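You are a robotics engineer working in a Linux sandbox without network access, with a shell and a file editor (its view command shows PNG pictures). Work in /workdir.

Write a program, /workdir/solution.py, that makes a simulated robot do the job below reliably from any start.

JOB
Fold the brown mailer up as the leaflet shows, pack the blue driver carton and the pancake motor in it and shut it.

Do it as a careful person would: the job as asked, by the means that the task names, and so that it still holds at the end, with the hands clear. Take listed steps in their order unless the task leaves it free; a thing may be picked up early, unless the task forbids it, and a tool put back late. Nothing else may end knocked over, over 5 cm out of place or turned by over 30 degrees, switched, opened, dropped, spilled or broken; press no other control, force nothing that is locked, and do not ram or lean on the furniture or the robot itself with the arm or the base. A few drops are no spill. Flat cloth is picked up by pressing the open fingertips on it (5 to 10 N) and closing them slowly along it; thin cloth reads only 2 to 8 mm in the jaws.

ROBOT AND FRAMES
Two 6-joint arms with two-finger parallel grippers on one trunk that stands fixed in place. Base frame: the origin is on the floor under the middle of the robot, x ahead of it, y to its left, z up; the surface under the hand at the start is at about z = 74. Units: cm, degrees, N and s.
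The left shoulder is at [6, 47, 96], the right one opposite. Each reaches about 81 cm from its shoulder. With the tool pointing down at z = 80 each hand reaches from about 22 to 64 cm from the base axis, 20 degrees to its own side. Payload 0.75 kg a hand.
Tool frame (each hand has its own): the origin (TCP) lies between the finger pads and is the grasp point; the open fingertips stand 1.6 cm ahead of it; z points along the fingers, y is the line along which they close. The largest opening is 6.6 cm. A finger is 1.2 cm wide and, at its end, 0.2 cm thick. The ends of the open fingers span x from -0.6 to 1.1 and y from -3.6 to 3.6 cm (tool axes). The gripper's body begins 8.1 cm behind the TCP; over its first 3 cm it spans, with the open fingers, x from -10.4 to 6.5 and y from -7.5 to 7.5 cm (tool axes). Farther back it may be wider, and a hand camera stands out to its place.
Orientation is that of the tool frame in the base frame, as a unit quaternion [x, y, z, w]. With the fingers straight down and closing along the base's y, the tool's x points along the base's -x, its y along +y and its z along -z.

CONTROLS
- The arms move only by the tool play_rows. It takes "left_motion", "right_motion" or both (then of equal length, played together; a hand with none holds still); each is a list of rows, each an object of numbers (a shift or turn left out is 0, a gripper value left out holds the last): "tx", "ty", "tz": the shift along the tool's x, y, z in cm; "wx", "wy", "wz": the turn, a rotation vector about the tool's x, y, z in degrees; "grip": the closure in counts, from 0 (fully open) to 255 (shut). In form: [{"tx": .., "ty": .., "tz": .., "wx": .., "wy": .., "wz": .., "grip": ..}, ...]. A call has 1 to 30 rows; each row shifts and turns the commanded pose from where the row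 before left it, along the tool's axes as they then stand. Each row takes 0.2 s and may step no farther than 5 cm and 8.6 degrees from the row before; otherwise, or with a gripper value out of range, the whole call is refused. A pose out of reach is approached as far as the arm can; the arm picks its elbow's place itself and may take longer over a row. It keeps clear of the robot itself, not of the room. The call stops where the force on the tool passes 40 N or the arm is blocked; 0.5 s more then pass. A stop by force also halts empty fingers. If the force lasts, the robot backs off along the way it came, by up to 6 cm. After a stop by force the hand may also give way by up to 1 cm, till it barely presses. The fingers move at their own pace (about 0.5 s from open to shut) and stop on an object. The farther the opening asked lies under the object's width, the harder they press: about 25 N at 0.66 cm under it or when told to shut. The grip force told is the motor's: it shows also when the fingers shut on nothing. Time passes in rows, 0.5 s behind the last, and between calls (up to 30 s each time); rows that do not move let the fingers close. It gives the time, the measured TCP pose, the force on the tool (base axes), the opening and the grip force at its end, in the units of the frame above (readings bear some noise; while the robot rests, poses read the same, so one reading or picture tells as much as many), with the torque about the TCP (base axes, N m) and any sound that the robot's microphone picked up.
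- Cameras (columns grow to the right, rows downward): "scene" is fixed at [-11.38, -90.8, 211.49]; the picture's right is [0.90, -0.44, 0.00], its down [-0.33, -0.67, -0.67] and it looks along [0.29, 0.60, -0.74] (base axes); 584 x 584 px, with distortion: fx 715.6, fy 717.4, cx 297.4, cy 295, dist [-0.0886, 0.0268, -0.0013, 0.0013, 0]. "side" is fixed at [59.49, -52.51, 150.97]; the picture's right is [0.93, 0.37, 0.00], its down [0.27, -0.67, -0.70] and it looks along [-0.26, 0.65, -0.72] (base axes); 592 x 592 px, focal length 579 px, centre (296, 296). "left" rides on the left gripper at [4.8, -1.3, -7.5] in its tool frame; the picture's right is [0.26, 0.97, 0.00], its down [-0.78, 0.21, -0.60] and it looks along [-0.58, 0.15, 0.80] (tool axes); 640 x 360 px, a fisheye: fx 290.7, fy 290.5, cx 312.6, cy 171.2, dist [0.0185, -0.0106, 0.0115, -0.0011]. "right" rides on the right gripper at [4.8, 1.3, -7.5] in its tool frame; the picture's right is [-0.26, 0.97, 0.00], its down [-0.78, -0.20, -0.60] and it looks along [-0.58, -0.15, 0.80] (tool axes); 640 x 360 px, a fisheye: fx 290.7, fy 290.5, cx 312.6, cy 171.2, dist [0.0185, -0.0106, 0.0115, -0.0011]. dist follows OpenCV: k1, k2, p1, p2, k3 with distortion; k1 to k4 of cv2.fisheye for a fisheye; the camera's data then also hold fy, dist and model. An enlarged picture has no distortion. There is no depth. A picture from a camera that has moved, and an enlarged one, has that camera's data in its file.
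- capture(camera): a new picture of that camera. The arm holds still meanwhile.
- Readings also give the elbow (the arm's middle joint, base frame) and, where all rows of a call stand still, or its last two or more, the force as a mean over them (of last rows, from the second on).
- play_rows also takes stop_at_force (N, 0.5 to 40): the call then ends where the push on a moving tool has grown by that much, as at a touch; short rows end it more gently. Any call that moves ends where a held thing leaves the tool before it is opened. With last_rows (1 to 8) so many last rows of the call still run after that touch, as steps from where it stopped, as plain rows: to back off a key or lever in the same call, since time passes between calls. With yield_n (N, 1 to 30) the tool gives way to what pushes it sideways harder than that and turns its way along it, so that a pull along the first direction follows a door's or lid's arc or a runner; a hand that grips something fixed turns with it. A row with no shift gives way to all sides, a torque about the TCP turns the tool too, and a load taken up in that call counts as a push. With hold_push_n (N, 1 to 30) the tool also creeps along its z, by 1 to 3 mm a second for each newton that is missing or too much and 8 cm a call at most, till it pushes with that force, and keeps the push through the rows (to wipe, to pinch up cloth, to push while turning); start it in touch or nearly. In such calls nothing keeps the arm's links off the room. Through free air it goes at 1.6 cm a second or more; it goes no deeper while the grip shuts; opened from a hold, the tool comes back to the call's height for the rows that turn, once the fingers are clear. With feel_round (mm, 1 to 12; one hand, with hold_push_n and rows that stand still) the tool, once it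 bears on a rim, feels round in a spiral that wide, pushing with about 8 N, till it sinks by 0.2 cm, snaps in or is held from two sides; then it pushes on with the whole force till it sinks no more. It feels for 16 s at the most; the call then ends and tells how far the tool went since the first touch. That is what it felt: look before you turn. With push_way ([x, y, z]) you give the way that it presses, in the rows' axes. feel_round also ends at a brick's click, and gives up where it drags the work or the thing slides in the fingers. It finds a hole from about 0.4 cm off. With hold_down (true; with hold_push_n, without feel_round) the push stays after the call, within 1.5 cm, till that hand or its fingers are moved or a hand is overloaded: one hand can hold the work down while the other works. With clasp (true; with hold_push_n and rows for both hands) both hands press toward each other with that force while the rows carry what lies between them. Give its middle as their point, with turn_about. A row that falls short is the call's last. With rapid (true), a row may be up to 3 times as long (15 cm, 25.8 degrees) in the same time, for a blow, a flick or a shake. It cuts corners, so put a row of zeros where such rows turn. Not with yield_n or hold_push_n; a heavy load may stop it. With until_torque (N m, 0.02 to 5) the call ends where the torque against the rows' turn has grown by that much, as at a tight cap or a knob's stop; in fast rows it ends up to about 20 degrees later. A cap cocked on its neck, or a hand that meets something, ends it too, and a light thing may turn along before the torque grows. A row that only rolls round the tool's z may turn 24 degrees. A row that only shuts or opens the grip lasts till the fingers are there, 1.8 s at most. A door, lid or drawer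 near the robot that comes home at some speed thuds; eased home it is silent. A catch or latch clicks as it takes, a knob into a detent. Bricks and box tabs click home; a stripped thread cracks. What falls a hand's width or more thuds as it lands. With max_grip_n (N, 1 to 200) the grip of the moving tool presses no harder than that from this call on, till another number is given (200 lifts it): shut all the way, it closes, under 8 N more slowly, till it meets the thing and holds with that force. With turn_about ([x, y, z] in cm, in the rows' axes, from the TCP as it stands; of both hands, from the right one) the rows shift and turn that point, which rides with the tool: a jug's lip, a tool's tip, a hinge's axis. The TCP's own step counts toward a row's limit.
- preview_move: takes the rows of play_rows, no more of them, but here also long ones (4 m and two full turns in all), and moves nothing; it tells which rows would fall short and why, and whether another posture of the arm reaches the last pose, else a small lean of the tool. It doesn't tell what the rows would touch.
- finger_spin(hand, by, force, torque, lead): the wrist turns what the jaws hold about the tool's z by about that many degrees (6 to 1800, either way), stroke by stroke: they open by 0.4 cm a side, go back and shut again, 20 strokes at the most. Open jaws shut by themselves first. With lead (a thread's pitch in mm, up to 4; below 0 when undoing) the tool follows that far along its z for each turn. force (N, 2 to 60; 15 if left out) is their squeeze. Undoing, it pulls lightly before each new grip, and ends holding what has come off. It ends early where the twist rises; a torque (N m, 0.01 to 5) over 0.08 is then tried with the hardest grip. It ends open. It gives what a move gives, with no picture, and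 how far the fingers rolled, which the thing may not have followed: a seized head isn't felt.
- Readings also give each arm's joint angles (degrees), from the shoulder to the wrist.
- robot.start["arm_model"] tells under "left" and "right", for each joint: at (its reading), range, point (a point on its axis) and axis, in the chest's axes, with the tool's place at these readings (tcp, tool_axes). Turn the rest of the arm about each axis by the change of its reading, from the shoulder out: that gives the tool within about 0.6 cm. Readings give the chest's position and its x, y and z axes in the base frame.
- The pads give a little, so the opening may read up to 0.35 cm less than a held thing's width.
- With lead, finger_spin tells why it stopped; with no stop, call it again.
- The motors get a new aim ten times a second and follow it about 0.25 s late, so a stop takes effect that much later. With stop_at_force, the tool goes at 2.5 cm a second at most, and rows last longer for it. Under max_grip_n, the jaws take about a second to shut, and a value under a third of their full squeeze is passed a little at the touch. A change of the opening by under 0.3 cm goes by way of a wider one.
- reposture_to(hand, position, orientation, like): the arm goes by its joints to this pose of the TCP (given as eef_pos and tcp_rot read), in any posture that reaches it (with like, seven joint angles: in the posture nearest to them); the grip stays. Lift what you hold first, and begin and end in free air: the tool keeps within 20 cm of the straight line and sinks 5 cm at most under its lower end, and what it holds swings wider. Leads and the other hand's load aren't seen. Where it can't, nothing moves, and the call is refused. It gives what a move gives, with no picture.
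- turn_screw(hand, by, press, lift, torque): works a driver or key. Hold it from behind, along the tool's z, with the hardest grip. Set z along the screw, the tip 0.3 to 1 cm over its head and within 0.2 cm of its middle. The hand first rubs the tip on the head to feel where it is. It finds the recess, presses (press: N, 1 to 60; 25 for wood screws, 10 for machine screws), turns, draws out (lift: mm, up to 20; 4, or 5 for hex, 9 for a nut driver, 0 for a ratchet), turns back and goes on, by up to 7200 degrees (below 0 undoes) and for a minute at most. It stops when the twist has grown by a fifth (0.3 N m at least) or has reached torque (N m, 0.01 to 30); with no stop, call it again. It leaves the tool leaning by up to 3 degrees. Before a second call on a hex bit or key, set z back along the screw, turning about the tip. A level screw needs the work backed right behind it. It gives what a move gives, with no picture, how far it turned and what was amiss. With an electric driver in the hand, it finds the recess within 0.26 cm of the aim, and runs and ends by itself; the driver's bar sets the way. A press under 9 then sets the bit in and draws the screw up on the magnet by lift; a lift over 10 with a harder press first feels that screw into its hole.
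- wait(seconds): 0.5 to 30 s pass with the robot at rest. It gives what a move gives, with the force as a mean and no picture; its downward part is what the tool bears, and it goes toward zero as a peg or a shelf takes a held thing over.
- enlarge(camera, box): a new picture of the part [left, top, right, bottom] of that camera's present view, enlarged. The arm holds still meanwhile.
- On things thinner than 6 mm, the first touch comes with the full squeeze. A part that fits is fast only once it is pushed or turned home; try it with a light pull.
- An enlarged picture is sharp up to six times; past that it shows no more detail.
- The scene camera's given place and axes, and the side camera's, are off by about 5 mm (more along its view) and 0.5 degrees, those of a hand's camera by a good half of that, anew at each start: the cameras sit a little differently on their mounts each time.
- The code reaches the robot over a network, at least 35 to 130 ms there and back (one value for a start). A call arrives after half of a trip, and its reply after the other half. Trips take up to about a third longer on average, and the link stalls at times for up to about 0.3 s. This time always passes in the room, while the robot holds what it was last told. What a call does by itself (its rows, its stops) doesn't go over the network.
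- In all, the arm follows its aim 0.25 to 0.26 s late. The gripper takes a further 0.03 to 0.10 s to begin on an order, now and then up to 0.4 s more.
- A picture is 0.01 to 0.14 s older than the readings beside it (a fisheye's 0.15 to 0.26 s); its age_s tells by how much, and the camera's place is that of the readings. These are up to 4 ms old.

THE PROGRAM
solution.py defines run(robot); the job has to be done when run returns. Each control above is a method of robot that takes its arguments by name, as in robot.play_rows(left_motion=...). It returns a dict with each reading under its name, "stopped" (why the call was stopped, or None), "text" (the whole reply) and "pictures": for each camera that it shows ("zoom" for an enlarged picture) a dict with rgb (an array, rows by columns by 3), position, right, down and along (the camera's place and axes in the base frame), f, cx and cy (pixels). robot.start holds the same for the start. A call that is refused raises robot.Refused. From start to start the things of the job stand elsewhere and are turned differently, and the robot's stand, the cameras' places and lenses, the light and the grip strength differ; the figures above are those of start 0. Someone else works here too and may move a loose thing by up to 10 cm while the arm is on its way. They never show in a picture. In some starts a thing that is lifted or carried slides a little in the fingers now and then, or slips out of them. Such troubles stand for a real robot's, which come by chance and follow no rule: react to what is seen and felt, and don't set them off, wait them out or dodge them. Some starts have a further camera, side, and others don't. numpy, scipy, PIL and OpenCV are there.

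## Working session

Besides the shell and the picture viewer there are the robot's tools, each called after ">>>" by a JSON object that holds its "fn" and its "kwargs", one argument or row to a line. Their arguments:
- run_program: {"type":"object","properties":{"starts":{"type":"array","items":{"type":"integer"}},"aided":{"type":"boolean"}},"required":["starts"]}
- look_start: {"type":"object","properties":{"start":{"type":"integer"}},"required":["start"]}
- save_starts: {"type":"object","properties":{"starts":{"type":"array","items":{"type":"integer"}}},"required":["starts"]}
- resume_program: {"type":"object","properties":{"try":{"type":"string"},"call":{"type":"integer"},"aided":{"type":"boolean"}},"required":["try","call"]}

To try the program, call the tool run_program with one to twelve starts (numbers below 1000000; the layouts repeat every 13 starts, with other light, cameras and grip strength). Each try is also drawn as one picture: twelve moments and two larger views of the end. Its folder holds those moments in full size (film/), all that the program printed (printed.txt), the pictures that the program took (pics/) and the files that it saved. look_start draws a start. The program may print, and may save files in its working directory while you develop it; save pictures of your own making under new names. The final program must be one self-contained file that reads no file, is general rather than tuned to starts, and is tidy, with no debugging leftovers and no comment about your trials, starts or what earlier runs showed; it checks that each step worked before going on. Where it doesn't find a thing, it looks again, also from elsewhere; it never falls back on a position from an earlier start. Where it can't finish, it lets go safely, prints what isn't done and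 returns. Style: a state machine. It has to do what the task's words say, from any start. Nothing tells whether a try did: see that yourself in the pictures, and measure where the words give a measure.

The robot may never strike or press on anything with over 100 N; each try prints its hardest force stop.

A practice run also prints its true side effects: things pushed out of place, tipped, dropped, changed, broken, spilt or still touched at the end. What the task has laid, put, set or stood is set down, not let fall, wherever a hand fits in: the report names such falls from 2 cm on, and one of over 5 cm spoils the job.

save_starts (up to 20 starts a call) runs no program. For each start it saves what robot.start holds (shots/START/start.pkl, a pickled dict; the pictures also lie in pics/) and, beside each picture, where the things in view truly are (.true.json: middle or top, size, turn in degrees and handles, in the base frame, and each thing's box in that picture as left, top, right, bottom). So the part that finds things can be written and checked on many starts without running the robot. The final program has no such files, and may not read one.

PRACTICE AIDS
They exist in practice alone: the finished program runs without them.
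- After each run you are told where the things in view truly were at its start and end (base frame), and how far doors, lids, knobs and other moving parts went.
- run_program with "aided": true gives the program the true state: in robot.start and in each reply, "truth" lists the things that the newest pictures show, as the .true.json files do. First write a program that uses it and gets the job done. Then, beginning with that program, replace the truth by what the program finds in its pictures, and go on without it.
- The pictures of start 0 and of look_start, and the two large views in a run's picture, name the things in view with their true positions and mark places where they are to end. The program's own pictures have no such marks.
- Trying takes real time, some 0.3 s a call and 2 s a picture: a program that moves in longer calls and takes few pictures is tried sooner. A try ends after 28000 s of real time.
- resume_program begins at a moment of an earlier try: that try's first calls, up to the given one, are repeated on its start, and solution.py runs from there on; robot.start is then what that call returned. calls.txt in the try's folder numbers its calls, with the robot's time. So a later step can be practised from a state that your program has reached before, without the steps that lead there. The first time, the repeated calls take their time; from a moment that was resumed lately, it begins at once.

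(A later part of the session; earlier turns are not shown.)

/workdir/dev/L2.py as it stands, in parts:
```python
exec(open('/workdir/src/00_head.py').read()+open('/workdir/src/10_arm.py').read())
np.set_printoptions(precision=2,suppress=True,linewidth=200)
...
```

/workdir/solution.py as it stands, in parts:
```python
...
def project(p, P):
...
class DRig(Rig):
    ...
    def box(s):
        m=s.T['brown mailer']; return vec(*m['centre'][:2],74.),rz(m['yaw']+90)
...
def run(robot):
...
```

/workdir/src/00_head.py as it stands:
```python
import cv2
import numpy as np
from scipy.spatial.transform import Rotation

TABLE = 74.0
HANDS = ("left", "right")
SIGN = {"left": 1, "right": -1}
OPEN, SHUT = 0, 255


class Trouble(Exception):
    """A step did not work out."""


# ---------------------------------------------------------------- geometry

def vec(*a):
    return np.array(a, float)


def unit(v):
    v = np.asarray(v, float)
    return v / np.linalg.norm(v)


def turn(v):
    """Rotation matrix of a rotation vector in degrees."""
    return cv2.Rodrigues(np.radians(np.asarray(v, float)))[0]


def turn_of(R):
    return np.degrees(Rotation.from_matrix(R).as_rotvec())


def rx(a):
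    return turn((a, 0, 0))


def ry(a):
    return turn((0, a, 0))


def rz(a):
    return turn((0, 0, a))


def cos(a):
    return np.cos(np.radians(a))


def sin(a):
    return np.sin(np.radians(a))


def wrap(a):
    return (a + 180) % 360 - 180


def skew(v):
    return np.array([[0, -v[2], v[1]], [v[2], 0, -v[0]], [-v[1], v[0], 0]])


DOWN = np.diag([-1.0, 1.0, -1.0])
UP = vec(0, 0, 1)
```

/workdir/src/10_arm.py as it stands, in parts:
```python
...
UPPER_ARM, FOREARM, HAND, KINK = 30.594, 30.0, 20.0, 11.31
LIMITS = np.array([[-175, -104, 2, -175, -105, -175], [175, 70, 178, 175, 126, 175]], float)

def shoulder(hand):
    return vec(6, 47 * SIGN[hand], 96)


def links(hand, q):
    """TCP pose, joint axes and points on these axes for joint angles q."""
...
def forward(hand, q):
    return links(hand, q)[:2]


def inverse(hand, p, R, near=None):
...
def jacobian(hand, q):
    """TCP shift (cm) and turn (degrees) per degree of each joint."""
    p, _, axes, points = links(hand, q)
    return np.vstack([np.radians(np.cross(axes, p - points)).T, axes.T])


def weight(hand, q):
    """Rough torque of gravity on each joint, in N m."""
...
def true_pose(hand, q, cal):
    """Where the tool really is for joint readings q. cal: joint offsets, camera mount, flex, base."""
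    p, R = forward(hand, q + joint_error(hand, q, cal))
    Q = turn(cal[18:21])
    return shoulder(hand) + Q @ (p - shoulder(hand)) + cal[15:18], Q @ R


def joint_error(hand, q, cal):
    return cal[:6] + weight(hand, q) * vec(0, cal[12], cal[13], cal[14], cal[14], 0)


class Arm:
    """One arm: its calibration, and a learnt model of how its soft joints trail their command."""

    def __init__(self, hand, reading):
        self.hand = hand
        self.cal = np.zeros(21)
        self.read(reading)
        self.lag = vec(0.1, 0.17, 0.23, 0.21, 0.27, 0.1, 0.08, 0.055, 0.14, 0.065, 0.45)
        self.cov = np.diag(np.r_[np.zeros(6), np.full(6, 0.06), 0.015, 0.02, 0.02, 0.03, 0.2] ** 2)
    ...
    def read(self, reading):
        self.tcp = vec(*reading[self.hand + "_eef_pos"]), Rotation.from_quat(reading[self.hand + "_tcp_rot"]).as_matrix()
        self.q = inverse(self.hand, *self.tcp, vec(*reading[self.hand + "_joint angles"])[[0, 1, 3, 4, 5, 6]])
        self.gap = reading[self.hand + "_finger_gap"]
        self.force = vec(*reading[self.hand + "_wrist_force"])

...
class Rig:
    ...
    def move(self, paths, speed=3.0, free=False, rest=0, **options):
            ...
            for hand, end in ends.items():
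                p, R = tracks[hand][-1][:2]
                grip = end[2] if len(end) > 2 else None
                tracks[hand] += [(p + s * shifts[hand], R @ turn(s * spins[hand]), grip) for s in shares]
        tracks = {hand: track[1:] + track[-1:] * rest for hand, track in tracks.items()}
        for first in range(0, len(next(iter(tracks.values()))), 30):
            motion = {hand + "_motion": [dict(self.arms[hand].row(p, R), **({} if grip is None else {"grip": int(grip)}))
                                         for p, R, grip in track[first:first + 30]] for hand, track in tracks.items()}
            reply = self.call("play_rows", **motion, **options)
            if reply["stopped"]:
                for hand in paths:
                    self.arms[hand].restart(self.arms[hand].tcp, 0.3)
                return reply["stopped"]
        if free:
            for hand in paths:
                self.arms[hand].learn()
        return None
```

```bash
cd /workdir; python3 - <<'E'
s=open('src/10_arm.py').read()
i=s.index('class Arm:')
s=s[:i]+'''Way = namedtuple("Way", "p R grip push", defaults=(None, np.zeros(3)))


class Arm:
    """One arm: its calibration, and a learnt model of how its soft joints trail their command."""

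    def __init__(self, hand, reading):
        self.hand = hand
        self.cal = np.zeros(21)
        self.read(reading)
        self.lag = vec(0.1, 0.17, 0.23, 0.21, 0.27, 0.1, 0.08, 0.055, 0.14, 0.065, 0.45)
        self.cov = np.diag(np.r_[np.zeros(6), np.full(6, 0.06), 0.015, 0.02, 0.02, 0.03, 0.2] ** 2)
        self.way = np.zeros(6)
        self.run = np.zeros(6)
        self.restart(forward(hand, self.q - self.trail(self.q) @ self.lag), 0.5)

    def read(self, reading):
        self.tcp = vec(*reading[self.hand + "_eef_pos"]), Rotation.from_quat(reading[self.hand + "_tcp_rot"]).as_matrix()
        self.q = inverse(self.hand, *self.tcp, vec(*reading[self.hand + "_joint angles"])[[0, 1, 3, 4, 5, 6]])
        self.gap = reading[self.hand + "_finger_gap"]
        self.force = vec(*reading[self.hand + "_wrist_force"])

    @property
    def pose(self):
        return true_pose(self.hand, self.q, self.cal)

    @property
    def goal(self):
        return Way(*true_pose(self.hand, self.q_goal, self.cal), None, self.push)

    def restart(self, command, doubt):
        """Take up a commanded pose that is known only to within doubt."""
        self.command, self.q_goal, self.push = command, self.q, np.zeros(3)
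        self.cov[:6] = 0
        self.cov[:, :6] = 0
        self.cov[:6, :6] = np.eye(6) * doubt ** 2
        self.run[:] = 0

    def joints(self, p, R, near=None):
        """The joint readings at which the tool really has this pose."""
        Q, top = turn(self.cal[18:21]), shoulder(self.hand)
        q = inverse(self.hand, top + Q.T @ (p - self.cal[15:18] - top), Q.T @ R, near)
        return q - joint_error(self.hand, q, self.cal)

    def trail(self, q):
        """Joint lag as a linear function of self.lag: friction, its growth with load, and sag."""
        g = weight(self.hand, q)
        M = np.zeros((6, 11))
        M[:, :6] = -np.diag(self.way)
        M[1, 6], M[2, 7] = -self.way[1] * abs(g[1]), -self.way[2] * abs(g[2])
        M[1, 8], M[2, 9], M[3, 10], M[4, 10] = g[1:5]
        return M

    def row(self, q, push):
        """The row that brings the joints to q in spite of their lag, pushing with this force at the fingertips."""
        step = q - self.q_goal
        self.way = np.clip(self.way + step / 0.08, -1, 1)
        self.run = np.where(step * self.run < 0, 0, self.run) + step
        self.q_goal, self.push = q, push
        p, R, axes, points = links(self.hand, q)
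        wind_up = SOFTNESS * (np.cross(axes, p + FINGER_END * R[:, 2] - points) @ push) / 100
        (p0, R0), (p1, R1) = self.command, forward(self.hand, q - self.trail(q) @ self.lag + wind_up)
        shift, spin = R0.T @ (p1 - p0), turn_of(R0.T @ R1)
        shift, spin = shift / max(1, np.linalg.norm(shift) / 4.95), spin / max(1, np.linalg.norm(spin) / 8.5)
        self.command = p0 + R0 @ shift, R0 @ turn(spin)
        carry = np.eye(17)
        carry[:3, 3:6] = -np.radians(skew(R0 @ shift))
        self.cov = carry @ self.cov @ carry.T
        return dict(zip(("tx", "ty", "tz", "wx", "wy", "wz"), map(float, np.r_[shift, spin])))

    def learn(self):
        """Kalman update of the commanded pose and the lag from a reading taken in free air."""
        q = inverse(self.hand, *self.command, self.q)
        M, J = self.trail(q), jacobian(self.hand, self.q)
        p, R = forward(self.hand, q + M @ self.lag)
        miss = np.r_[self.tcp[0] - p, turn_of(self.tcp[1] @ R.T)]
        if np.linalg.norm(miss[:3]) > 1:
            self.cov[:6, :6] += np.eye(6)
        H = np.hstack([np.eye(6), J @ M])
        spread = np.where(np.abs(self.run) > 0.3, 0.14, 0.4)
        noise = J @ np.diag(spread ** 2) @ J.T + np.diag(vec(0.02, 0.02, 0.02, 0.08, 0.08, 0.08) ** 2)
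        self.cov[:6, :6] += np.eye(6) * 0.02 ** 2
        K = self.cov @ H.T @ np.linalg.inv(H @ self.cov @ H.T + noise)
        x = K @ miss
        self.cov = (np.eye(17) - K @ H) @ self.cov
        self.command = self.command[0] + x[:3], turn(x[3:6]) @ self.command[1]
        self.lag = self.lag + x[6:]

    def leg(self, q, push, end, swing):
        """The joints along the way from q to end, as a function of the share gone, and that way's size."""
        p, R = true_pose(self.hand, q, self.cal)
        shift, spin = end.p - p, turn_of(R.T @ end.R)
        if swing:
            step = self.joints(end.p, end.R) - q
            rates = np.array([jacobian(self.hand, q + s * step) @ step for s in (0, 0.5, 1)])
            size = np.linalg.norm(rates[:, :3], axis=1).max(), max(np.linalg.norm(rates[:, 3:], axis=1).max(), np.abs(step).max() / 1.5)
            return lambda s, near: (q + s * step, push + s * (end.push - push)), size
        size = max(np.linalg.norm(shift), np.linalg.norm(end.push - push) / 10), np.linalg.norm(spin)
        return lambda s, near: (self.joints(p + s * shift, R @ turn(s * spin), near), push + s * (end.push - push)), size


class Rig:
    """Both arms, moved through waypoints given as true poses."""

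    def __init__(self, robot):
        self.robot = robot
        self.arms = {hand: Arm(hand, robot.start) for hand in HANDS}
        self.heard = ""

    def call(self, name, **arguments):
        reply = getattr(self.robot, name)(**arguments)
        if "left_eef_pos" in reply:
            for arm in self.arms.values():
                arm.read(reply)
        self.heard += " ".join(line for line in reply["text"].split("\\n") if "click" in line)
        return reply

    def move(self, paths, speed=3.0, free=False, swing=False, rest=0, **options):
        """Play waypoint lists, in step for both hands.

        speed is in cm a row. free: it ends in the air, so the lag can be learnt. swing: go by the joints, not straight.
        """
        paths = {hand: path if isinstance(path, list) else [path] for hand, path in paths.items()}
        tracks = {hand: [(self.arms[hand].q_goal, self.arms[hand].push, None)] for hand in paths}
        count = max(map(len, paths.values()))
        for i in range(count):
            ends = {hand: path[min(i, len(path) - 1)] for hand, path in paths.items()}
            legs = {hand: self.arms[hand].leg(*tracks[hand][-1][:2], end, swing) for hand, end in ends.items()}
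            length = max(max(cm / speed, degrees / min(7, 2 + 3 * speed)) for _, (cm, degrees) in legs.values())
            shares = list(np.linspace(0, 1, max(1, int(np.ceil(length))) + 1)[1:])
            if free and i == count - 1 and speed > 1 and length > 0.5:
                shares[-1:] = [1 - k / len(shares) for k in (0.35, 0.12, 0)]
            for hand, (along, _) in legs.items():
                for s in shares:
                    tracks[hand].append(along(s, tracks[hand][-1][0]) + (ends[hand].grip,))
        tracks = {hand: track[1:] + track[-1:] * rest for hand, track in tracks.items()}
        for first in range(0, len(next(iter(tracks.values()))), 30):
            motion = {hand + "_motion": [dict(self.arms[hand].row(q, push), **({} if grip is None else {"grip": int(grip)}))
                                         for q, push, grip in track[first:first + 30]] for hand, track in tracks.items()}
            reply = self.call("play_rows", **motion, **options)
            if reply["stopped"]:
                for hand in paths:
                    self.arms[hand].restart(self.arms[hand].tcp, 1.0)
                return reply["stopped"]
        if free:
            for hand in paths:
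                self.arms[hand].learn()
        return None
'''
s=s.replace("LIMITS = ","FINGER_END = 1.6\nSOFTNESS = vec(0.7, 0.2, 0.22, 1.2, 0.5, 3.0)  # degrees for each N m\nLIMITS = ")
open('src/10_arm.py','w').write(s)
h=open('src/00_head.py').read().replace("import cv2\n","from collections import namedtuple\n\nimport cv2\n")
open('src/00_head.py','w').write(h)
E
cat > src/20_mailer.py <<'E'


# ---------------------------------------------------------------- the mailer
# Its own axes: u runs from the front wall to the lid, v to the left, z up from the table.

CARD = 0.3
Panel = namedtuple("Panel", "parent pivot axis outline")


def cut_blank():
    panels = {}

    def add(name, parent, pivot, axis, outline):
        panels[name] = Panel(parent, vec(*pivot, 0), vec(*axis, 0), np.array(outline, float))

    def both_halves(half):
        return half + [(u, -v) for u, v in half[::-1] if v]

    add("floor", None, (0, 0), (0, 0), both_halves([(-5.9, 9.83), (5.9, 9.83)]))
    add("front", "floor", (-5.9, 0), (0, 1), both_halves([(-5.9, 9.48), (-12.19, 9.48), (-12.19, 1.05), (-11.45, 0.74), (-11.14, 0)]))
    add("back", "floor", (5.9, 0), (0, -1), both_halves([(5.9, 9.48), (12.23, 9.48)]))
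    add("lid", "back", (12.23, 0), (0, -1), both_halves([(12.23, 8.72), (23.65, 8.72)]))
    add("tuck", "lid", (23.65, 0), (0, -1), both_halves([(23.65, 8.27), (27.4, 8.27), (28.4, 8.0), (29.1, 7.3), (29.38, 6.3)]))
    ear = [(6.23, 9.48), (12.03, 9.48), (11.82, 12.55), (10.4, 15.08), (6.65, 15.08), (6.23, 14.62)]
    inner = [(5.68, 16.82), (5.35, 23.0), (4.28, 23.0), (4.1, 23.33), (2.2, 23.33), (2.03, 23.0)]
    wing = [(12.48, 8.72), (23.07, 8.72), (21.15, 14.15), (17.35, 14.15), (15.4, 12.9), (13.8, 11.5), (12.8, 10.05)]
    for side, m in SIGN.items():
        for name, parent, v, outline in (
                ("front ear", "front", 9.48, [(-u, v) for u, v in ear]),
                ("back ear", "back", 9.48, ear),
                ("outer", "floor", 9.83, [(-6.05, 9.83), (6.05, 9.83), (6.05, 16.14), (-6.05, 16.14)]),
                ("top", side + " outer", 16.14, [(-5.68, 16.14), (5.68, 16.14), (5.68, 16.82), (-5.68, 16.82)]),
                ("inner", side + " top", 16.82, inner + [(-u, v) for u, v in inner[::-1]]),
                ("wing", "lid", 8.72, wing)):
            add(side + " " + name, parent, (0, m * v), (m, 0), [(u, m * w) for u, w in outline])
    return panels


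PANELS = cut_blank()
HINGES = list(PANELS)[1:]


class Mailer:
    """The mailer's place on the table and the angles of its creases (0 is flat)."""

    def __init__(self, x, y, yaw, angles=None):
        self.place = vec(x, y, yaw)
        self.angles = {**dict.fromkeys(HINGES, 0.0), **(angles or {})}

    def copy(self, **angles):
        return Mailer(*self.place, {**self.angles, **angles})

    @property
    def axes(self):
        return rz(self.place[2])

    def point(self, u, v, z):
        return vec(*self.place[:2], TABLE) + self.axes @ vec(u, v, z)

    def frames(self):
        """For each panel the turn and shift that take it from the flat blank to where it is."""
        frames = {"floor": (self.axes, self.point(0, 0, CARD / 2))}
        for name in HINGES:
            panel = PANELS[name]
            R, t = frames[panel.parent]
            Q = turn(panel.axis * self.angles[name])
            frames[name] = R @ Q, t + R @ (panel.pivot - Q @ panel.pivot)
        return frames
E
cat > dev/dbg.py <<'E'


import pickle, time, builtins
np.set_printoptions(precision=2,suppress=True,linewidth=200)
_out=open('out.txt','w')
def print(*a):
    _out.write(' '.join(map(str,a))+'\n'); _out.flush()
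LONG={'front wall':'front','back wall':'back','lid':'lid','tuck flap':'tuck'}
for s_ in HANDS:
    for a_,b_ in (('front ear','front ear'),('back ear','back ear'),('outer wall','outer'),('wall top','top'),('inner wall','inner'),('lid wing','wing')): LONG[s_+' '+a_]=s_+' '+b_
SHORT={n:(n[0].upper()+''.join(w[0] for w in n.split()[1:]) if n not in('lid','tuck') else n) for n in HINGES}
class DRig(Rig):
    def __init__(s,robot):
        Rig.__init__(s,robot); s.T={}; s.n=0; s.A={}
        s.cams={c:{k:v for k,v in p.items() if k!='rgb'} for c,p in robot.start.get('pictures',{}).items()}
        s.note(robot.start)
    def note(s,r):
        s.fresh={t['name'].replace('brown mailer ',''):t for t in r.get('truth',[])}; s.T.update(s.fresh); s.t=r.get('time_s',getattr(s,'t',0))
        s.A.update({LONG[n]:t['now'] for n,t in s.fresh.items() if 'now' in t})
    def call(s,name,**k):
        r=Rig.call(s,name,**k); s.n+=1; s.note(r)
        if r['stopped']: print('STOP',s.n,r['stopped'][:110])
        for l in r['text'].split('\n'):
            if 'sound' in l or 'click' in l or 'thud' in l or 'short' in l or 'heard' in l: print('   NOTE',s.n,l[:200])
        return r
    def angles(s):
        m=s.T.get('brown mailer')
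        if not m: return ''
        return f"box {m['centre']} {m['yaw']+90} t{m['tilt']} "+' '.join(f"{SHORT[LONG[n]]}={t['now']:.0f}" for n,t in sorted(s.fresh.items()) if 'now' in t and abs(t['now'])>=1.5)
    def show(s,tag,hs=HANDS,ang=False):
        print(f'[{s.n} {s.t:.0f}s] {tag}',*[f'| {h[0]} e={s.arms[h].pose[0]-s.arms[h].goal[0]} F={s.arms[h].force.round().astype(int)}' for h in hs],'| '+s.angles() if ang else '')
    def zoom(s,P,half,cam='scene'):
        c=s.cams[cam]; u,v=project(c,P); k=half*c['f']/np.linalg.norm(P-c['position'])
        return s.call('enlarge',camera=cam,box=[int(max(0,u-k)),int(max(0,v-k)),int(min(583,u+k)),int(min(583,v+k))])
    def true_box(s):
        m=s.T['brown mailer']; return Mailer(*m['centre'][:2],m['yaw']+90,s.A)
E
cat > dev/mock.py <<'E'
"""Dry run of solution.py on an ideal robot: joint limits, singularity, table, stand, hand-to-hand and panel clearance."""
import sys,os,builtins
os.chdir('/tmp')
exec(open('/workdir/solution.py').read())
from scipy.spatial import cKDTree
def boxpts(x,y,z,st=.7):
    g=[np.linspace(a,b,max(2,int(abs(b-a)/st)+1)) for a,b in (x,y,z)]; P=np.stack(np.meshgrid(*g),-1).reshape(-1,3)
    k=np.zeros(len(P),bool)
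    for i,(a,b) in enumerate((x,y,z)): k|=(P[:,i]==a)|(P[:,i]==b)
    return P[k]
def finger(gap,sg):
    P=[]
    for z in np.linspace(1.6,-7.2,19):
        x0=np.interp(-z,[-1.6,5.3,6,7.2],[-.12,-2.9,-2.1,-2.1]);x1=np.interp(-z,[-1.6,4.7,6,7.2],[.9,2.9,2.1,2.1])
        y0=np.interp(-z,[-1.6,6,7.2],[0,.7,.7]);y1=np.interp(-z,[-1.6,3.5,5.5,7.2],[.15,2.4,2.7,2.7])
        P+=[(x,sg*(gap/2+y),z) for x in np.linspace(x0,x1,5) for y in (y0,y1)]
    return np.array(P)
def parts(h,q,gap):
    p,R,ax,pt=links(h,q); m=-SIGN[h]
    F=np.vstack([finger(gap,1),finger(gap,-1)])
    L=dict(tips=F[F[:,2]>-2.5],fingers=F[F[:,2]<=-2.5],rail=np.vstack([boxpts((-2.1,2.1),(-7.5,7.5),(-10,-7.2)),boxpts((-3.7,3.1),(-4,4),(-10.7,-9.5))]),
      eye=boxpts((2,6.5),(m*1.3-1,m*1.3+1),(-9.4,-7.2)),d405=np.vstack([boxpts((-10.4,-6.3),(-2.6,2.6),(-13.5,-9.2)),boxpts((-6.3,-2),(-1.5,1.5),(-13.4,-11))]),wrist=boxpts((-3,3),(-3,3),(-22,-10.7),1))
    L={k:v@R.T+p for k,v in L.items()}
    d=unit(pt[3]-pt[2]); e=ax[4]; f=np.cross(d,e)
    L['fore']=boxpts((-2.5,2.5),(-3,3),(0,30),1.5)@np.array([f,e,d])+pt[2]
    return L
def panel_dist(P,box):
    out={}
    for n,(R,t) in box.frames().items():
        Q=(P-t)@R; o=PANELS[n].outline; a,b=o,np.roll(o,-1,0); x,y=Q[:,0,None],Q[:,1,None]
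        ins=(((a[:,1]>y)!=(b[:,1]>y))&(x<(b[:,0]-a[:,0])*(y-a[:,1])/(b[:,1]-a[:,1]+1e-12)+a[:,0])).sum(1)%2==1
        e=b-a; s=np.clip(((Q[:,None,:2]-a)*e).sum(2)/(e*e).sum(1),0,1); d2=np.linalg.norm(Q[:,None,:2]-a-s[...,None]*e,axis=2).min(1)*~ins
        out[n]=np.hypot(d2,np.maximum(0,np.abs(Q[:,2])-.15)).min()
    return out
class Mock:
    class Refused(Exception): pass
    def __init__(s):
        s.q={'left':vec(16,9.4,79.6,0,91.9,16),'right':vec(30,20,79.6,0,80,30)}; s.gap={h:6.6 for h in HANDS}; s.t=0; s.job=None; s.start=s.reply(); s.n=0
    def reply(s):
        r=dict(stopped=None,text='',time_s=s.t,pictures={})
        for h in HANDS:
            p,R=forward(h,s.q[h]); r.update({h+'_eef_pos':p,h+'_tcp_rot':Rotation.from_matrix(R).as_quat(),h+'_joint angles':np.insert(s.q[h],2,0),h+'_finger_gap':s.gap[h],h+'_wrist_force':[0,0,0]})
        return r
    def wait(s,seconds): s.t+=seconds; s.n+=1; return s.reply()
    def play_rows(s,left_motion=None,right_motion=None,**k):
        s.n+=1; M={h:m for h,m in zip(HANDS,(left_motion,right_motion)) if m}; W={}
        def low(key,v,lim):
            if v<lim: W[key]=min(W.get(key,99),v)
        for i in range(len(next(iter(M.values())))):
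            for h,m in M.items():
                r=m[i]; p,R=forward(h,s.q[h]); p,R=p+R@vec(r['tx'],r['ty'],r['tz']),R@turn((r['wx'],r['wy'],r['wz']))
                q=inverse(h,p,R,s.q[h]); low(h[0]+' -jointstep',-np.abs(q-s.q[h]).max(),-13); s.q[h]=q
                if 'grip' in r: s.gap[h]=6.6*(1-r['grip']/255)
                low(h[0]+' q5',abs(q[4]),16); low(h[0]+' reach',60.6-np.linalg.norm(p-20*R[:,2]-shoulder(h)),2.5)
                for j in range(6): low(f'{h[0]} limit{j+1}',min(q[j]-LIMITS[0,j],LIMITS[1,j]-q[j]),4)
            if i%2 and i<len(next(iter(M.values())))-1: continue
            P={h:parts(h,s.q[h],s.gap[h]) for h in HANDS}
            for h in M:
                for n,X in P[h].items():
                    if n!='tips': low(f'{h[0]} {n}-table',X[:,2].min()-74,1)
                    low(f'{h[0]} {n}-stand',np.hypot(np.maximum(0,X[:,0]-17),np.maximum(0,X[:,2]-81)).min(),1.2)
                    if s.job and s.job.box and n!='tips' and X[:,2].min()<100:
                        for pn,d in panel_dist(X,s.job.box).items():
                            if pn not in s.job.moving: low(f'{h[0]} {n}-{pn}',d,.7)
            A,B=[np.vstack(list(P[h].values())) for h in HANDS]; low('hands',cKDTree(A).query(B,distance_upper_bound=3)[0].min(),2)
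        s.t+=.2*(i+1)+.7
        import traceback; fr=[f for f in traceback.extract_stack() if f.name not in('call','move','play_rows','go','<module>','run','transit')][-2:]
        if W or '-v' in sys.argv: builtins.print(s.n,'/'.join(f'{f.name}:{f.lineno}' for f in fr),*[s.q[h].round().astype(int) for h in M],'; '.join(f'{k} {v:.1f}' for k,v in W.items()))
        return s.reply()
Arm.trail=lambda s,q: np.zeros((6,11)); SOFTNESS=0; MOCK=True
r=Mock(); run(r); builtins.print('time',round(r.t),'calls',r.n)
E
```

```text
(no output)
```

```bash
cd /workdir && ls -la . src dev && cat src/00_head.py src/10_arm.py
```

```text
.:
total 48
drwxr-xr-x  8 agent agent  4096 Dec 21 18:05 .
drwxr-xr-x 22 root  root   4096 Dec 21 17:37 ..
drwxr-xr-x  2 agent agent  4096 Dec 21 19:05 dev
drwxr-xr-x  2 agent agent  4096 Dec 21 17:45 pics
drwxr-xr-x 19 agent agent  4096 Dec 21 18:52 runs
drwxr-xr-x 15 agent agent  4096 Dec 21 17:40 shots
-rw-r--r--  1 agent agent 16019 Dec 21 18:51 solution.py
drwxr-xr-x  2 agent agent  4096 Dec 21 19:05 src
drwxr-xr-x  3 agent agent  4096 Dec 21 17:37 start0

dev:
total 36644
drwxr-xr-x 2 agent agent     4096 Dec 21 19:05 .
drwxr-xr-x 8 agent agent     4096 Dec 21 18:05 ..
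-rw-r--r-- 1 agent agent     4529 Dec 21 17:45 L.py
-rw-r--r-- 1 agent agent      221 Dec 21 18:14 L2.py
-rwxr-xr-x 1 agent agent      114 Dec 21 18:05 b.sh
-rw-r--r-- 1 agent agent 37381259 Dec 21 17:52 cal_all.pkl
-rw-r--r-- 1 agent agent      692 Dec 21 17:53 calfix.py
-rw-r--r-- 1 agent agent     1347 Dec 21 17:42 cam.py
-rw-r--r-- 1 agent agent     2192 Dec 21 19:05 dbg.py
-rw-r--r-- 1 agent agent      792 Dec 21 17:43 e1.py
-rw-r--r-- 1 agent agent     1282 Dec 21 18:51 e10.py
-rw-r--r-- 1 agent agent      813 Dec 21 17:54 e2.py
-rw-r--r-- 1 agent agent     1539 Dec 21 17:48 e3.py
-rw-r--r-- 1 agent agent     1259 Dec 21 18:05 e4.py
-rw-r--r-- 1 agent agent      939 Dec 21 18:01 e5.py
-rw-r--r-- 1 agent agent      985 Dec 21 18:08 e6.py
-rw-r--r-- 1 agent agent     1672 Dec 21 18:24 e7.py
-rw-r--r-- 1 agent agent      679 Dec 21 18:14 e8.py
-rw-r--r-- 1 agent agent     1552 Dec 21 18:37 e9.py
-rw-r--r-- 1 agent agent     1455 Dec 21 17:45 kin.py
-rw-r--r-- 1 agent agent     3074 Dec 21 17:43 lib0.py
-rw-r--r-- 1 agent agent     6306 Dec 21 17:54 lib1.py
-rw-r--r-- 1 agent agent      690 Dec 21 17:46 m.py
-rw-r--r-- 1 agent agent     4683 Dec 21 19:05 mock.py
-rw-r--r-- 1 agent agent     3630 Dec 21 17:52 model.py
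-rwxr-xr-x 1 agent agent      143 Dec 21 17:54 o.sh
-rw-r--r-- 1 agent agent      635 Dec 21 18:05 proj.py
-rw-r--r-- 1 agent agent     3215 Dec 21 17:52 t1.py
-rw-r--r-- 1 agent agent     1741 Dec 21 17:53 t2.py
-rw-r--r-- 1 agent agent     1437 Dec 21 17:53 t3.py
-rw-r--r-- 1 agent agent     1229 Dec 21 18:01 t4.py
-rw-r--r-- 1 agent agent     1282 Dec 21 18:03 t5.py

src:
total 28
drwxr-xr-x 2 agent agent  4096 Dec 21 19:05 .
drwxr-xr-x 8 agent agent  4096 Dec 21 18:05 ..
-rw-r--r-- 1 agent agent  1085 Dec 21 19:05 00_head.py
-rw-r--r-- 1 agent agent 10619 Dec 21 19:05 10_arm.py
-rw-r--r-- 1 agent agent  3017 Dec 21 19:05 20_mailer.py
from collections import namedtuple

import cv2
import numpy as np
from scipy.spatial.transform import Rotation

TABLE = 74.0
HANDS = ("left", "right")
SIGN = {"left": 1, "right": -1}
OPEN, SHUT = 0, 255


class Trouble(Exception):
    """A step did not work out."""


# ---------------------------------------------------------------- geometry

def vec(*a):
    return np.array(a, float)


def unit(v):
    v = np.asarray(v, float)
    return v / np.linalg.norm(v)


def turn(v):
    """Rotation matrix of a rotation vector in degrees."""
    return cv2.Rodrigues(np.radians(np.asarray(v, float)))[0]


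def turn_of(R):
    return np.degrees(Rotation.from_matrix(R).as_rotvec())


def rx(a):
    return turn((a, 0, 0))


def ry(a):
    return turn((0, a, 0))


def rz(a):
    return turn((0, 0, a))


def cos(a):
    return np.cos(np.radians(a))


def sin(a):
    return np.sin(np.radians(a))


def wrap(a):
    return (a + 180) % 360 - 180


def skew(v):
    return np.array([[0, -v[2], v[1]], [v[2], 0, -v[0]], [-v[1], v[0], 0]])


DOWN = np.diag([-1.0, 1.0, -1.0])
UP = vec(0, 0, 1)


# ---------------------------------------------------------------- the arms

UPPER_ARM, FOREARM, HAND, KINK = 30.594, 30.0, 20.0, 11.31
FINGER_END = 1.6
SOFTNESS = vec(0.7, 0.2, 0.22, 1.2, 0.5, 3.0)  # degrees for each N m
LIMITS = np.array([[-175, -104, 2, -175, -105, -175], [175, 70, 178, 175, 126, 175]], float)


def shoulder(hand):
    return vec(6, 47 * SIGN[hand], 96)


def links(hand, q):
    """TCP pose, joint axes and points on these axes for joint angles q."""
    m = -SIGN[hand]
    waist = rz(m * q[0])
    fore = waist @ ry(q[1] + q[2])
    rolled = fore @ rz(m * q[3])
    R = rolled @ ry(q[4]) @ rz(m * q[5])
    top = shoulder(hand)
    elbow = top + UPPER_ARM * waist @ vec(sin(q[1] + KINK), 0, cos(q[1] + KINK))
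    wrist = elbow + FOREARM * fore[:, 2]
    axes = np.array([m * UP, waist[:, 1], waist[:, 1], m * fore[:, 2], rolled[:, 1], m * R[:, 2]])
    return wrist + HAND * R[:, 2], R, axes, np.array([top, top, elbow, wrist, wrist, wrist])


def forward(hand, q):
    return links(hand, q)[:2]


def inverse(hand, p, R, near=None):
    m = -SIGN[hand]
    w = p - HAND * R[:, 2] - shoulder(hand)
    heading = np.degrees(np.arctan2(w[1], w[0]))
    bend = np.arccos(np.clip((w @ w - UPPER_ARM ** 2 - FOREARM ** 2) / (2 * UPPER_ARM * FOREARM), -1, 1))
    lean = np.arctan2(np.hypot(w[0], w[1]), w[2]) - np.arctan2(FOREARM * np.sin(bend), UPPER_ARM + FOREARM * np.cos(bend))
    lean, bend = np.degrees(lean) - KINK, np.degrees(bend) + KINK
    M = (rz(heading) @ ry(lean + bend)).T @ R
    a, b, c = np.degrees([np.arctan2(M[1, 2], M[0, 2]), np.arccos(np.clip(M[2, 2], -1, 1)), np.arctan2(M[2, 1], -M[2, 0])])
    if near is None:
        return vec(m * heading, lean, bend, m * a, b, m * c)
    both = [vec(m * heading, lean, bend, m * (a + k), s * b, m * (c + k)) for k, s in ((0, 1), (180, -1))]
    for q in both:
        q[[3, 5]] = near[[3, 5]] + wrap(q[[3, 5]] - near[[3, 5]])
    return min(both, key=lambda q: np.abs(q - near).sum())


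def jacobian(hand, q):
    """TCP shift (cm) and turn (degrees) per degree of each joint."""
    p, _, axes, points = links(hand, q)
    return np.vstack([np.radians(np.cross(axes, p - points)).T, axes.T])


def weight(hand, q):
    """Rough torque of gravity on each joint, in N m."""
    _, R, axes, pts = links(hand, q)
    masses = ((0.8, 0.25 * pts[0] + 0.75 * pts[2], 2), (0.9, (pts[2] + pts[3]) / 2, 3), (1.0, pts[3] + 8 * R[:, 2], 5))
    torque = np.zeros(6)
    for kg, at, n in masses:
        torque[:n] -= 0.0981 * kg * np.cross(axes[:n], at - pts[:n])[:, 2]
    return torque


def true_pose(hand, q, cal):
    """Where the tool really is for joint readings q. cal: joint offsets, camera mount, flex, base."""
    p, R = forward(hand, q + joint_error(hand, q, cal))
    Q = turn(cal[18:21])
    return shoulder(hand) + Q @ (p - shoulder(hand)) + cal[15:18], Q @ R


def joint_error(hand, q, cal):
    return cal[:6] + weight(hand, q) * vec(0, cal[12], cal[13], cal[14], cal[14], 0)


Way = namedtuple("Way", "p R grip push", defaults=(None, np.zeros(3)))


class Arm:
    """One arm: its calibration, and a learnt model of how its soft joints trail their command."""

    def __init__(self, hand, reading):
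        self.hand = hand
        self.cal = np.zeros(21)
        self.read(reading)
        self.lag = vec(0.1, 0.17, 0.23, 0.21, 0.27, 0.1, 0.08, 0.055, 0.14, 0.065, 0.45)
        self.cov = np.diag(np.r_[np.zeros(6), np.full(6, 0.06), 0.015, 0.02, 0.02, 0.03, 0.2] ** 2)
        self.way = np.zeros(6)
        self.run = np.zeros(6)
        self.restart(forward(hand, self.q - self.trail(self.q) @ self.lag), 0.5)

    def read(self, reading):
        self.tcp = vec(*reading[self.hand + "_eef_pos"]), Rotation.from_quat(reading[self.hand + "_tcp_rot"]).as_matrix()
        self.q = inverse(self.hand, *self.tcp, vec(*reading[self.hand + "_joint angles"])[[0, 1, 3, 4, 5, 6]])
        self.gap = reading[self.hand + "_finger_gap"]
        self.force = vec(*reading[self.hand + "_wrist_force"])

    @property
    def pose(self):
        return true_pose(self.hand, self.q, self.cal)

    @property
    def goal(self):
        return Way(*true_pose(self.hand, self.q_goal, self.cal), None, self.push)

    def restart(self, command, doubt):
        """Take up a commanded pose that is known only to within doubt."""
        self.command, self.q_goal, self.push = command, self.q, np.zeros(3)
        self.cov[:6] = 0
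        self.cov[:, :6] = 0
        self.cov[:6, :6] = np.eye(6) * doubt ** 2
        self.run[:] = 0

    def joints(self, p, R, near=None):
        """The joint readings at which the tool really has this pose."""
        Q, top = turn(self.cal[18:21]), shoulder(self.hand)
        q = inverse(self.hand, top + Q.T @ (p - self.cal[15:18] - top), Q.T @ R, near)
        return q - joint_error(self.hand, q, self.cal)

    def trail(self, q):
        """Joint lag as a linear function of self.lag: friction, its growth with load, and sag."""
        g = weight(self.hand, q)
        M = np.zeros((6, 11))
        M[:, :6] = -np.diag(self.way)
        M[1, 6], M[2, 7] = -self.way[1] * abs(g[1]), -self.way[2] * abs(g[2])
        M[1, 8], M[2, 9], M[3, 10], M[4, 10] = g[1:5]
        return M

    def row(self, q, push):
        """The row that brings the joints to q in spite of their lag, pushing with this force at the fingertips."""
        step = q - self.q_goal
        self.way = np.clip(self.way + step / 0.08, -1, 1)
        self.run = np.where(step * self.run < 0, 0, self.run) + step
        self.q_goal, self.push = q, push
        p, R, axes, points = links(self.hand, q)
        wind_up = SOFTNESS * (np.cross(axes, p + FINGER_END * R[:, 2] - points) @ push) / 100
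        (p0, R0), (p1, R1) = self.command, forward(self.hand, q - self.trail(q) @ self.lag + wind_up)
        shift, spin = R0.T @ (p1 - p0), turn_of(R0.T @ R1)
        shift, spin = shift / max(1, np.linalg.norm(shift) / 4.95), spin / max(1, np.linalg.norm(spin) / 8.5)
        self.command = p0 + R0 @ shift, R0 @ turn(spin)
        carry = np.eye(17)
        carry[:3, 3:6] = -np.radians(skew(R0 @ shift))
        self.cov = carry @ self.cov @ carry.T
        return dict(zip(("tx", "ty", "tz", "wx", "wy", "wz"), map(float, np.r_[shift, spin])))

    def learn(self):
        """Kalman update of the commanded pose and the lag from a reading taken in free air."""
        q = inverse(self.hand, *self.command, self.q)
        M, J = self.trail(q), jacobian(self.hand, self.q)
        p, R = forward(self.hand, q + M @ self.lag)
        miss = np.r_[self.tcp[0] - p, turn_of(self.tcp[1] @ R.T)]
        if np.linalg.norm(miss[:3]) > 1:
            self.cov[:6, :6] += np.eye(6)
        H = np.hstack([np.eye(6), J @ M])
        spread = np.where(np.abs(self.run) > 0.3, 0.14, 0.4)
        noise = J @ np.diag(spread ** 2) @ J.T + np.diag(vec(0.02, 0.02, 0.02, 0.08, 0.08, 0.08) ** 2)
        self.cov[:6, :6] += np.eye(6) * 0.02 ** 2
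        K = self.cov @ H.T @ np.linalg.inv(H @ self.cov @ H.T + noise)
        x = K @ miss
        self.cov = (np.eye(17) - K @ H) @ self.cov
        self.command = self.command[0] + x[:3], turn(x[3:6]) @ self.command[1]
        self.lag = self.lag + x[6:]

    def leg(self, q, push, end, swing):
        """The joints along the way from q to end, as a function of the share gone, and that way's size."""
        p, R = true_pose(self.hand, q, self.cal)
        shift, spin = end.p - p, turn_of(R.T @ end.R)
        if swing:
            step = self.joints(end.p, end.R) - q
            rates = np.array([jacobian(self.hand, q + s * step) @ step for s in (0, 0.5, 1)])
            size = np.linalg.norm(rates[:, :3], axis=1).max(), max(np.linalg.norm(rates[:, 3:], axis=1).max(), np.abs(step).max() / 1.5)
            return lambda s, near: (q + s * step, push + s * (end.push - push)), size
        size = max(np.linalg.norm(shift), np.linalg.norm(end.push - push) / 10), np.linalg.norm(spin)
        return lambda s, near: (self.joints(p + s * shift, R @ turn(s * spin), near), push + s * (end.push - push)), size


class Rig:
    """Both arms, moved through waypoints given as true poses."""

    def __init__(self, robot):
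        self.robot = robot
        self.arms = {hand: Arm(hand, robot.start) for hand in HANDS}
        self.heard = ""

    def call(self, name, **arguments):
        reply = getattr(self.robot, name)(**arguments)
        if "left_eef_pos" in reply:
            for arm in self.arms.values():
                arm.read(reply)
        self.heard += " ".join(line for line in reply["text"].split("\n") if "click" in line)
        return reply

    def move(self, paths, speed=3.0, free=False, swing=False, rest=0, **options):
        """Play waypoint lists, in step for both hands.

        speed is in cm a row. free: it ends in the air, so the lag can be learnt. swing: go by the joints, not straight.
        """
        paths = {hand: path if isinstance(path, list) else [path] for hand, path in paths.items()}
        tracks = {hand: [(self.arms[hand].q_goal, self.arms[hand].push, None)] for hand in paths}
        count = max(map(len, paths.values()))
        for i in range(count):
            ends = {hand: path[min(i, len(path) - 1)] for hand, path in paths.items()}
            legs = {hand: self.arms[hand].leg(*tracks[hand][-1][:2], end, swing) for hand, end in ends.items()}
            length = max(max(cm / speed, degrees / min(7, 2 + 3 * speed)) for _, (cm, degrees) in legs.values())
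            shares = list(np.linspace(0, 1, max(1, int(np.ceil(length))) + 1)[1:])
            if free and i == count - 1 and speed > 1 and length > 0.5:
                shares[-1:] = [1 - k / len(shares) for k in (0.35, 0.12, 0)]
            for hand, (along, _) in legs.items():
                for s in shares:
                    tracks[hand].append(along(s, tracks[hand][-1][0]) + (ends[hand].grip,))
        tracks = {hand: track[1:] + track[-1:] * rest for hand, track in tracks.items()}
        for first in range(0, len(next(iter(tracks.values()))), 30):
            motion = {hand + "_motion": [dict(self.arms[hand].row(q, push), **({} if grip is None else {"grip": int(grip)}))
                                         for q, push, grip in track[first:first + 30]] for hand, track in tracks.items()}
            reply = self.call("play_rows", **motion, **options)
            if reply["stopped"]:
                for hand in paths:
                    self.arms[hand].restart(self.arms[hand].tcp, 1.0)
                return reply["stopped"]
        if free:
            for hand in paths:
                self.arms[hand].learn()
        return None
```

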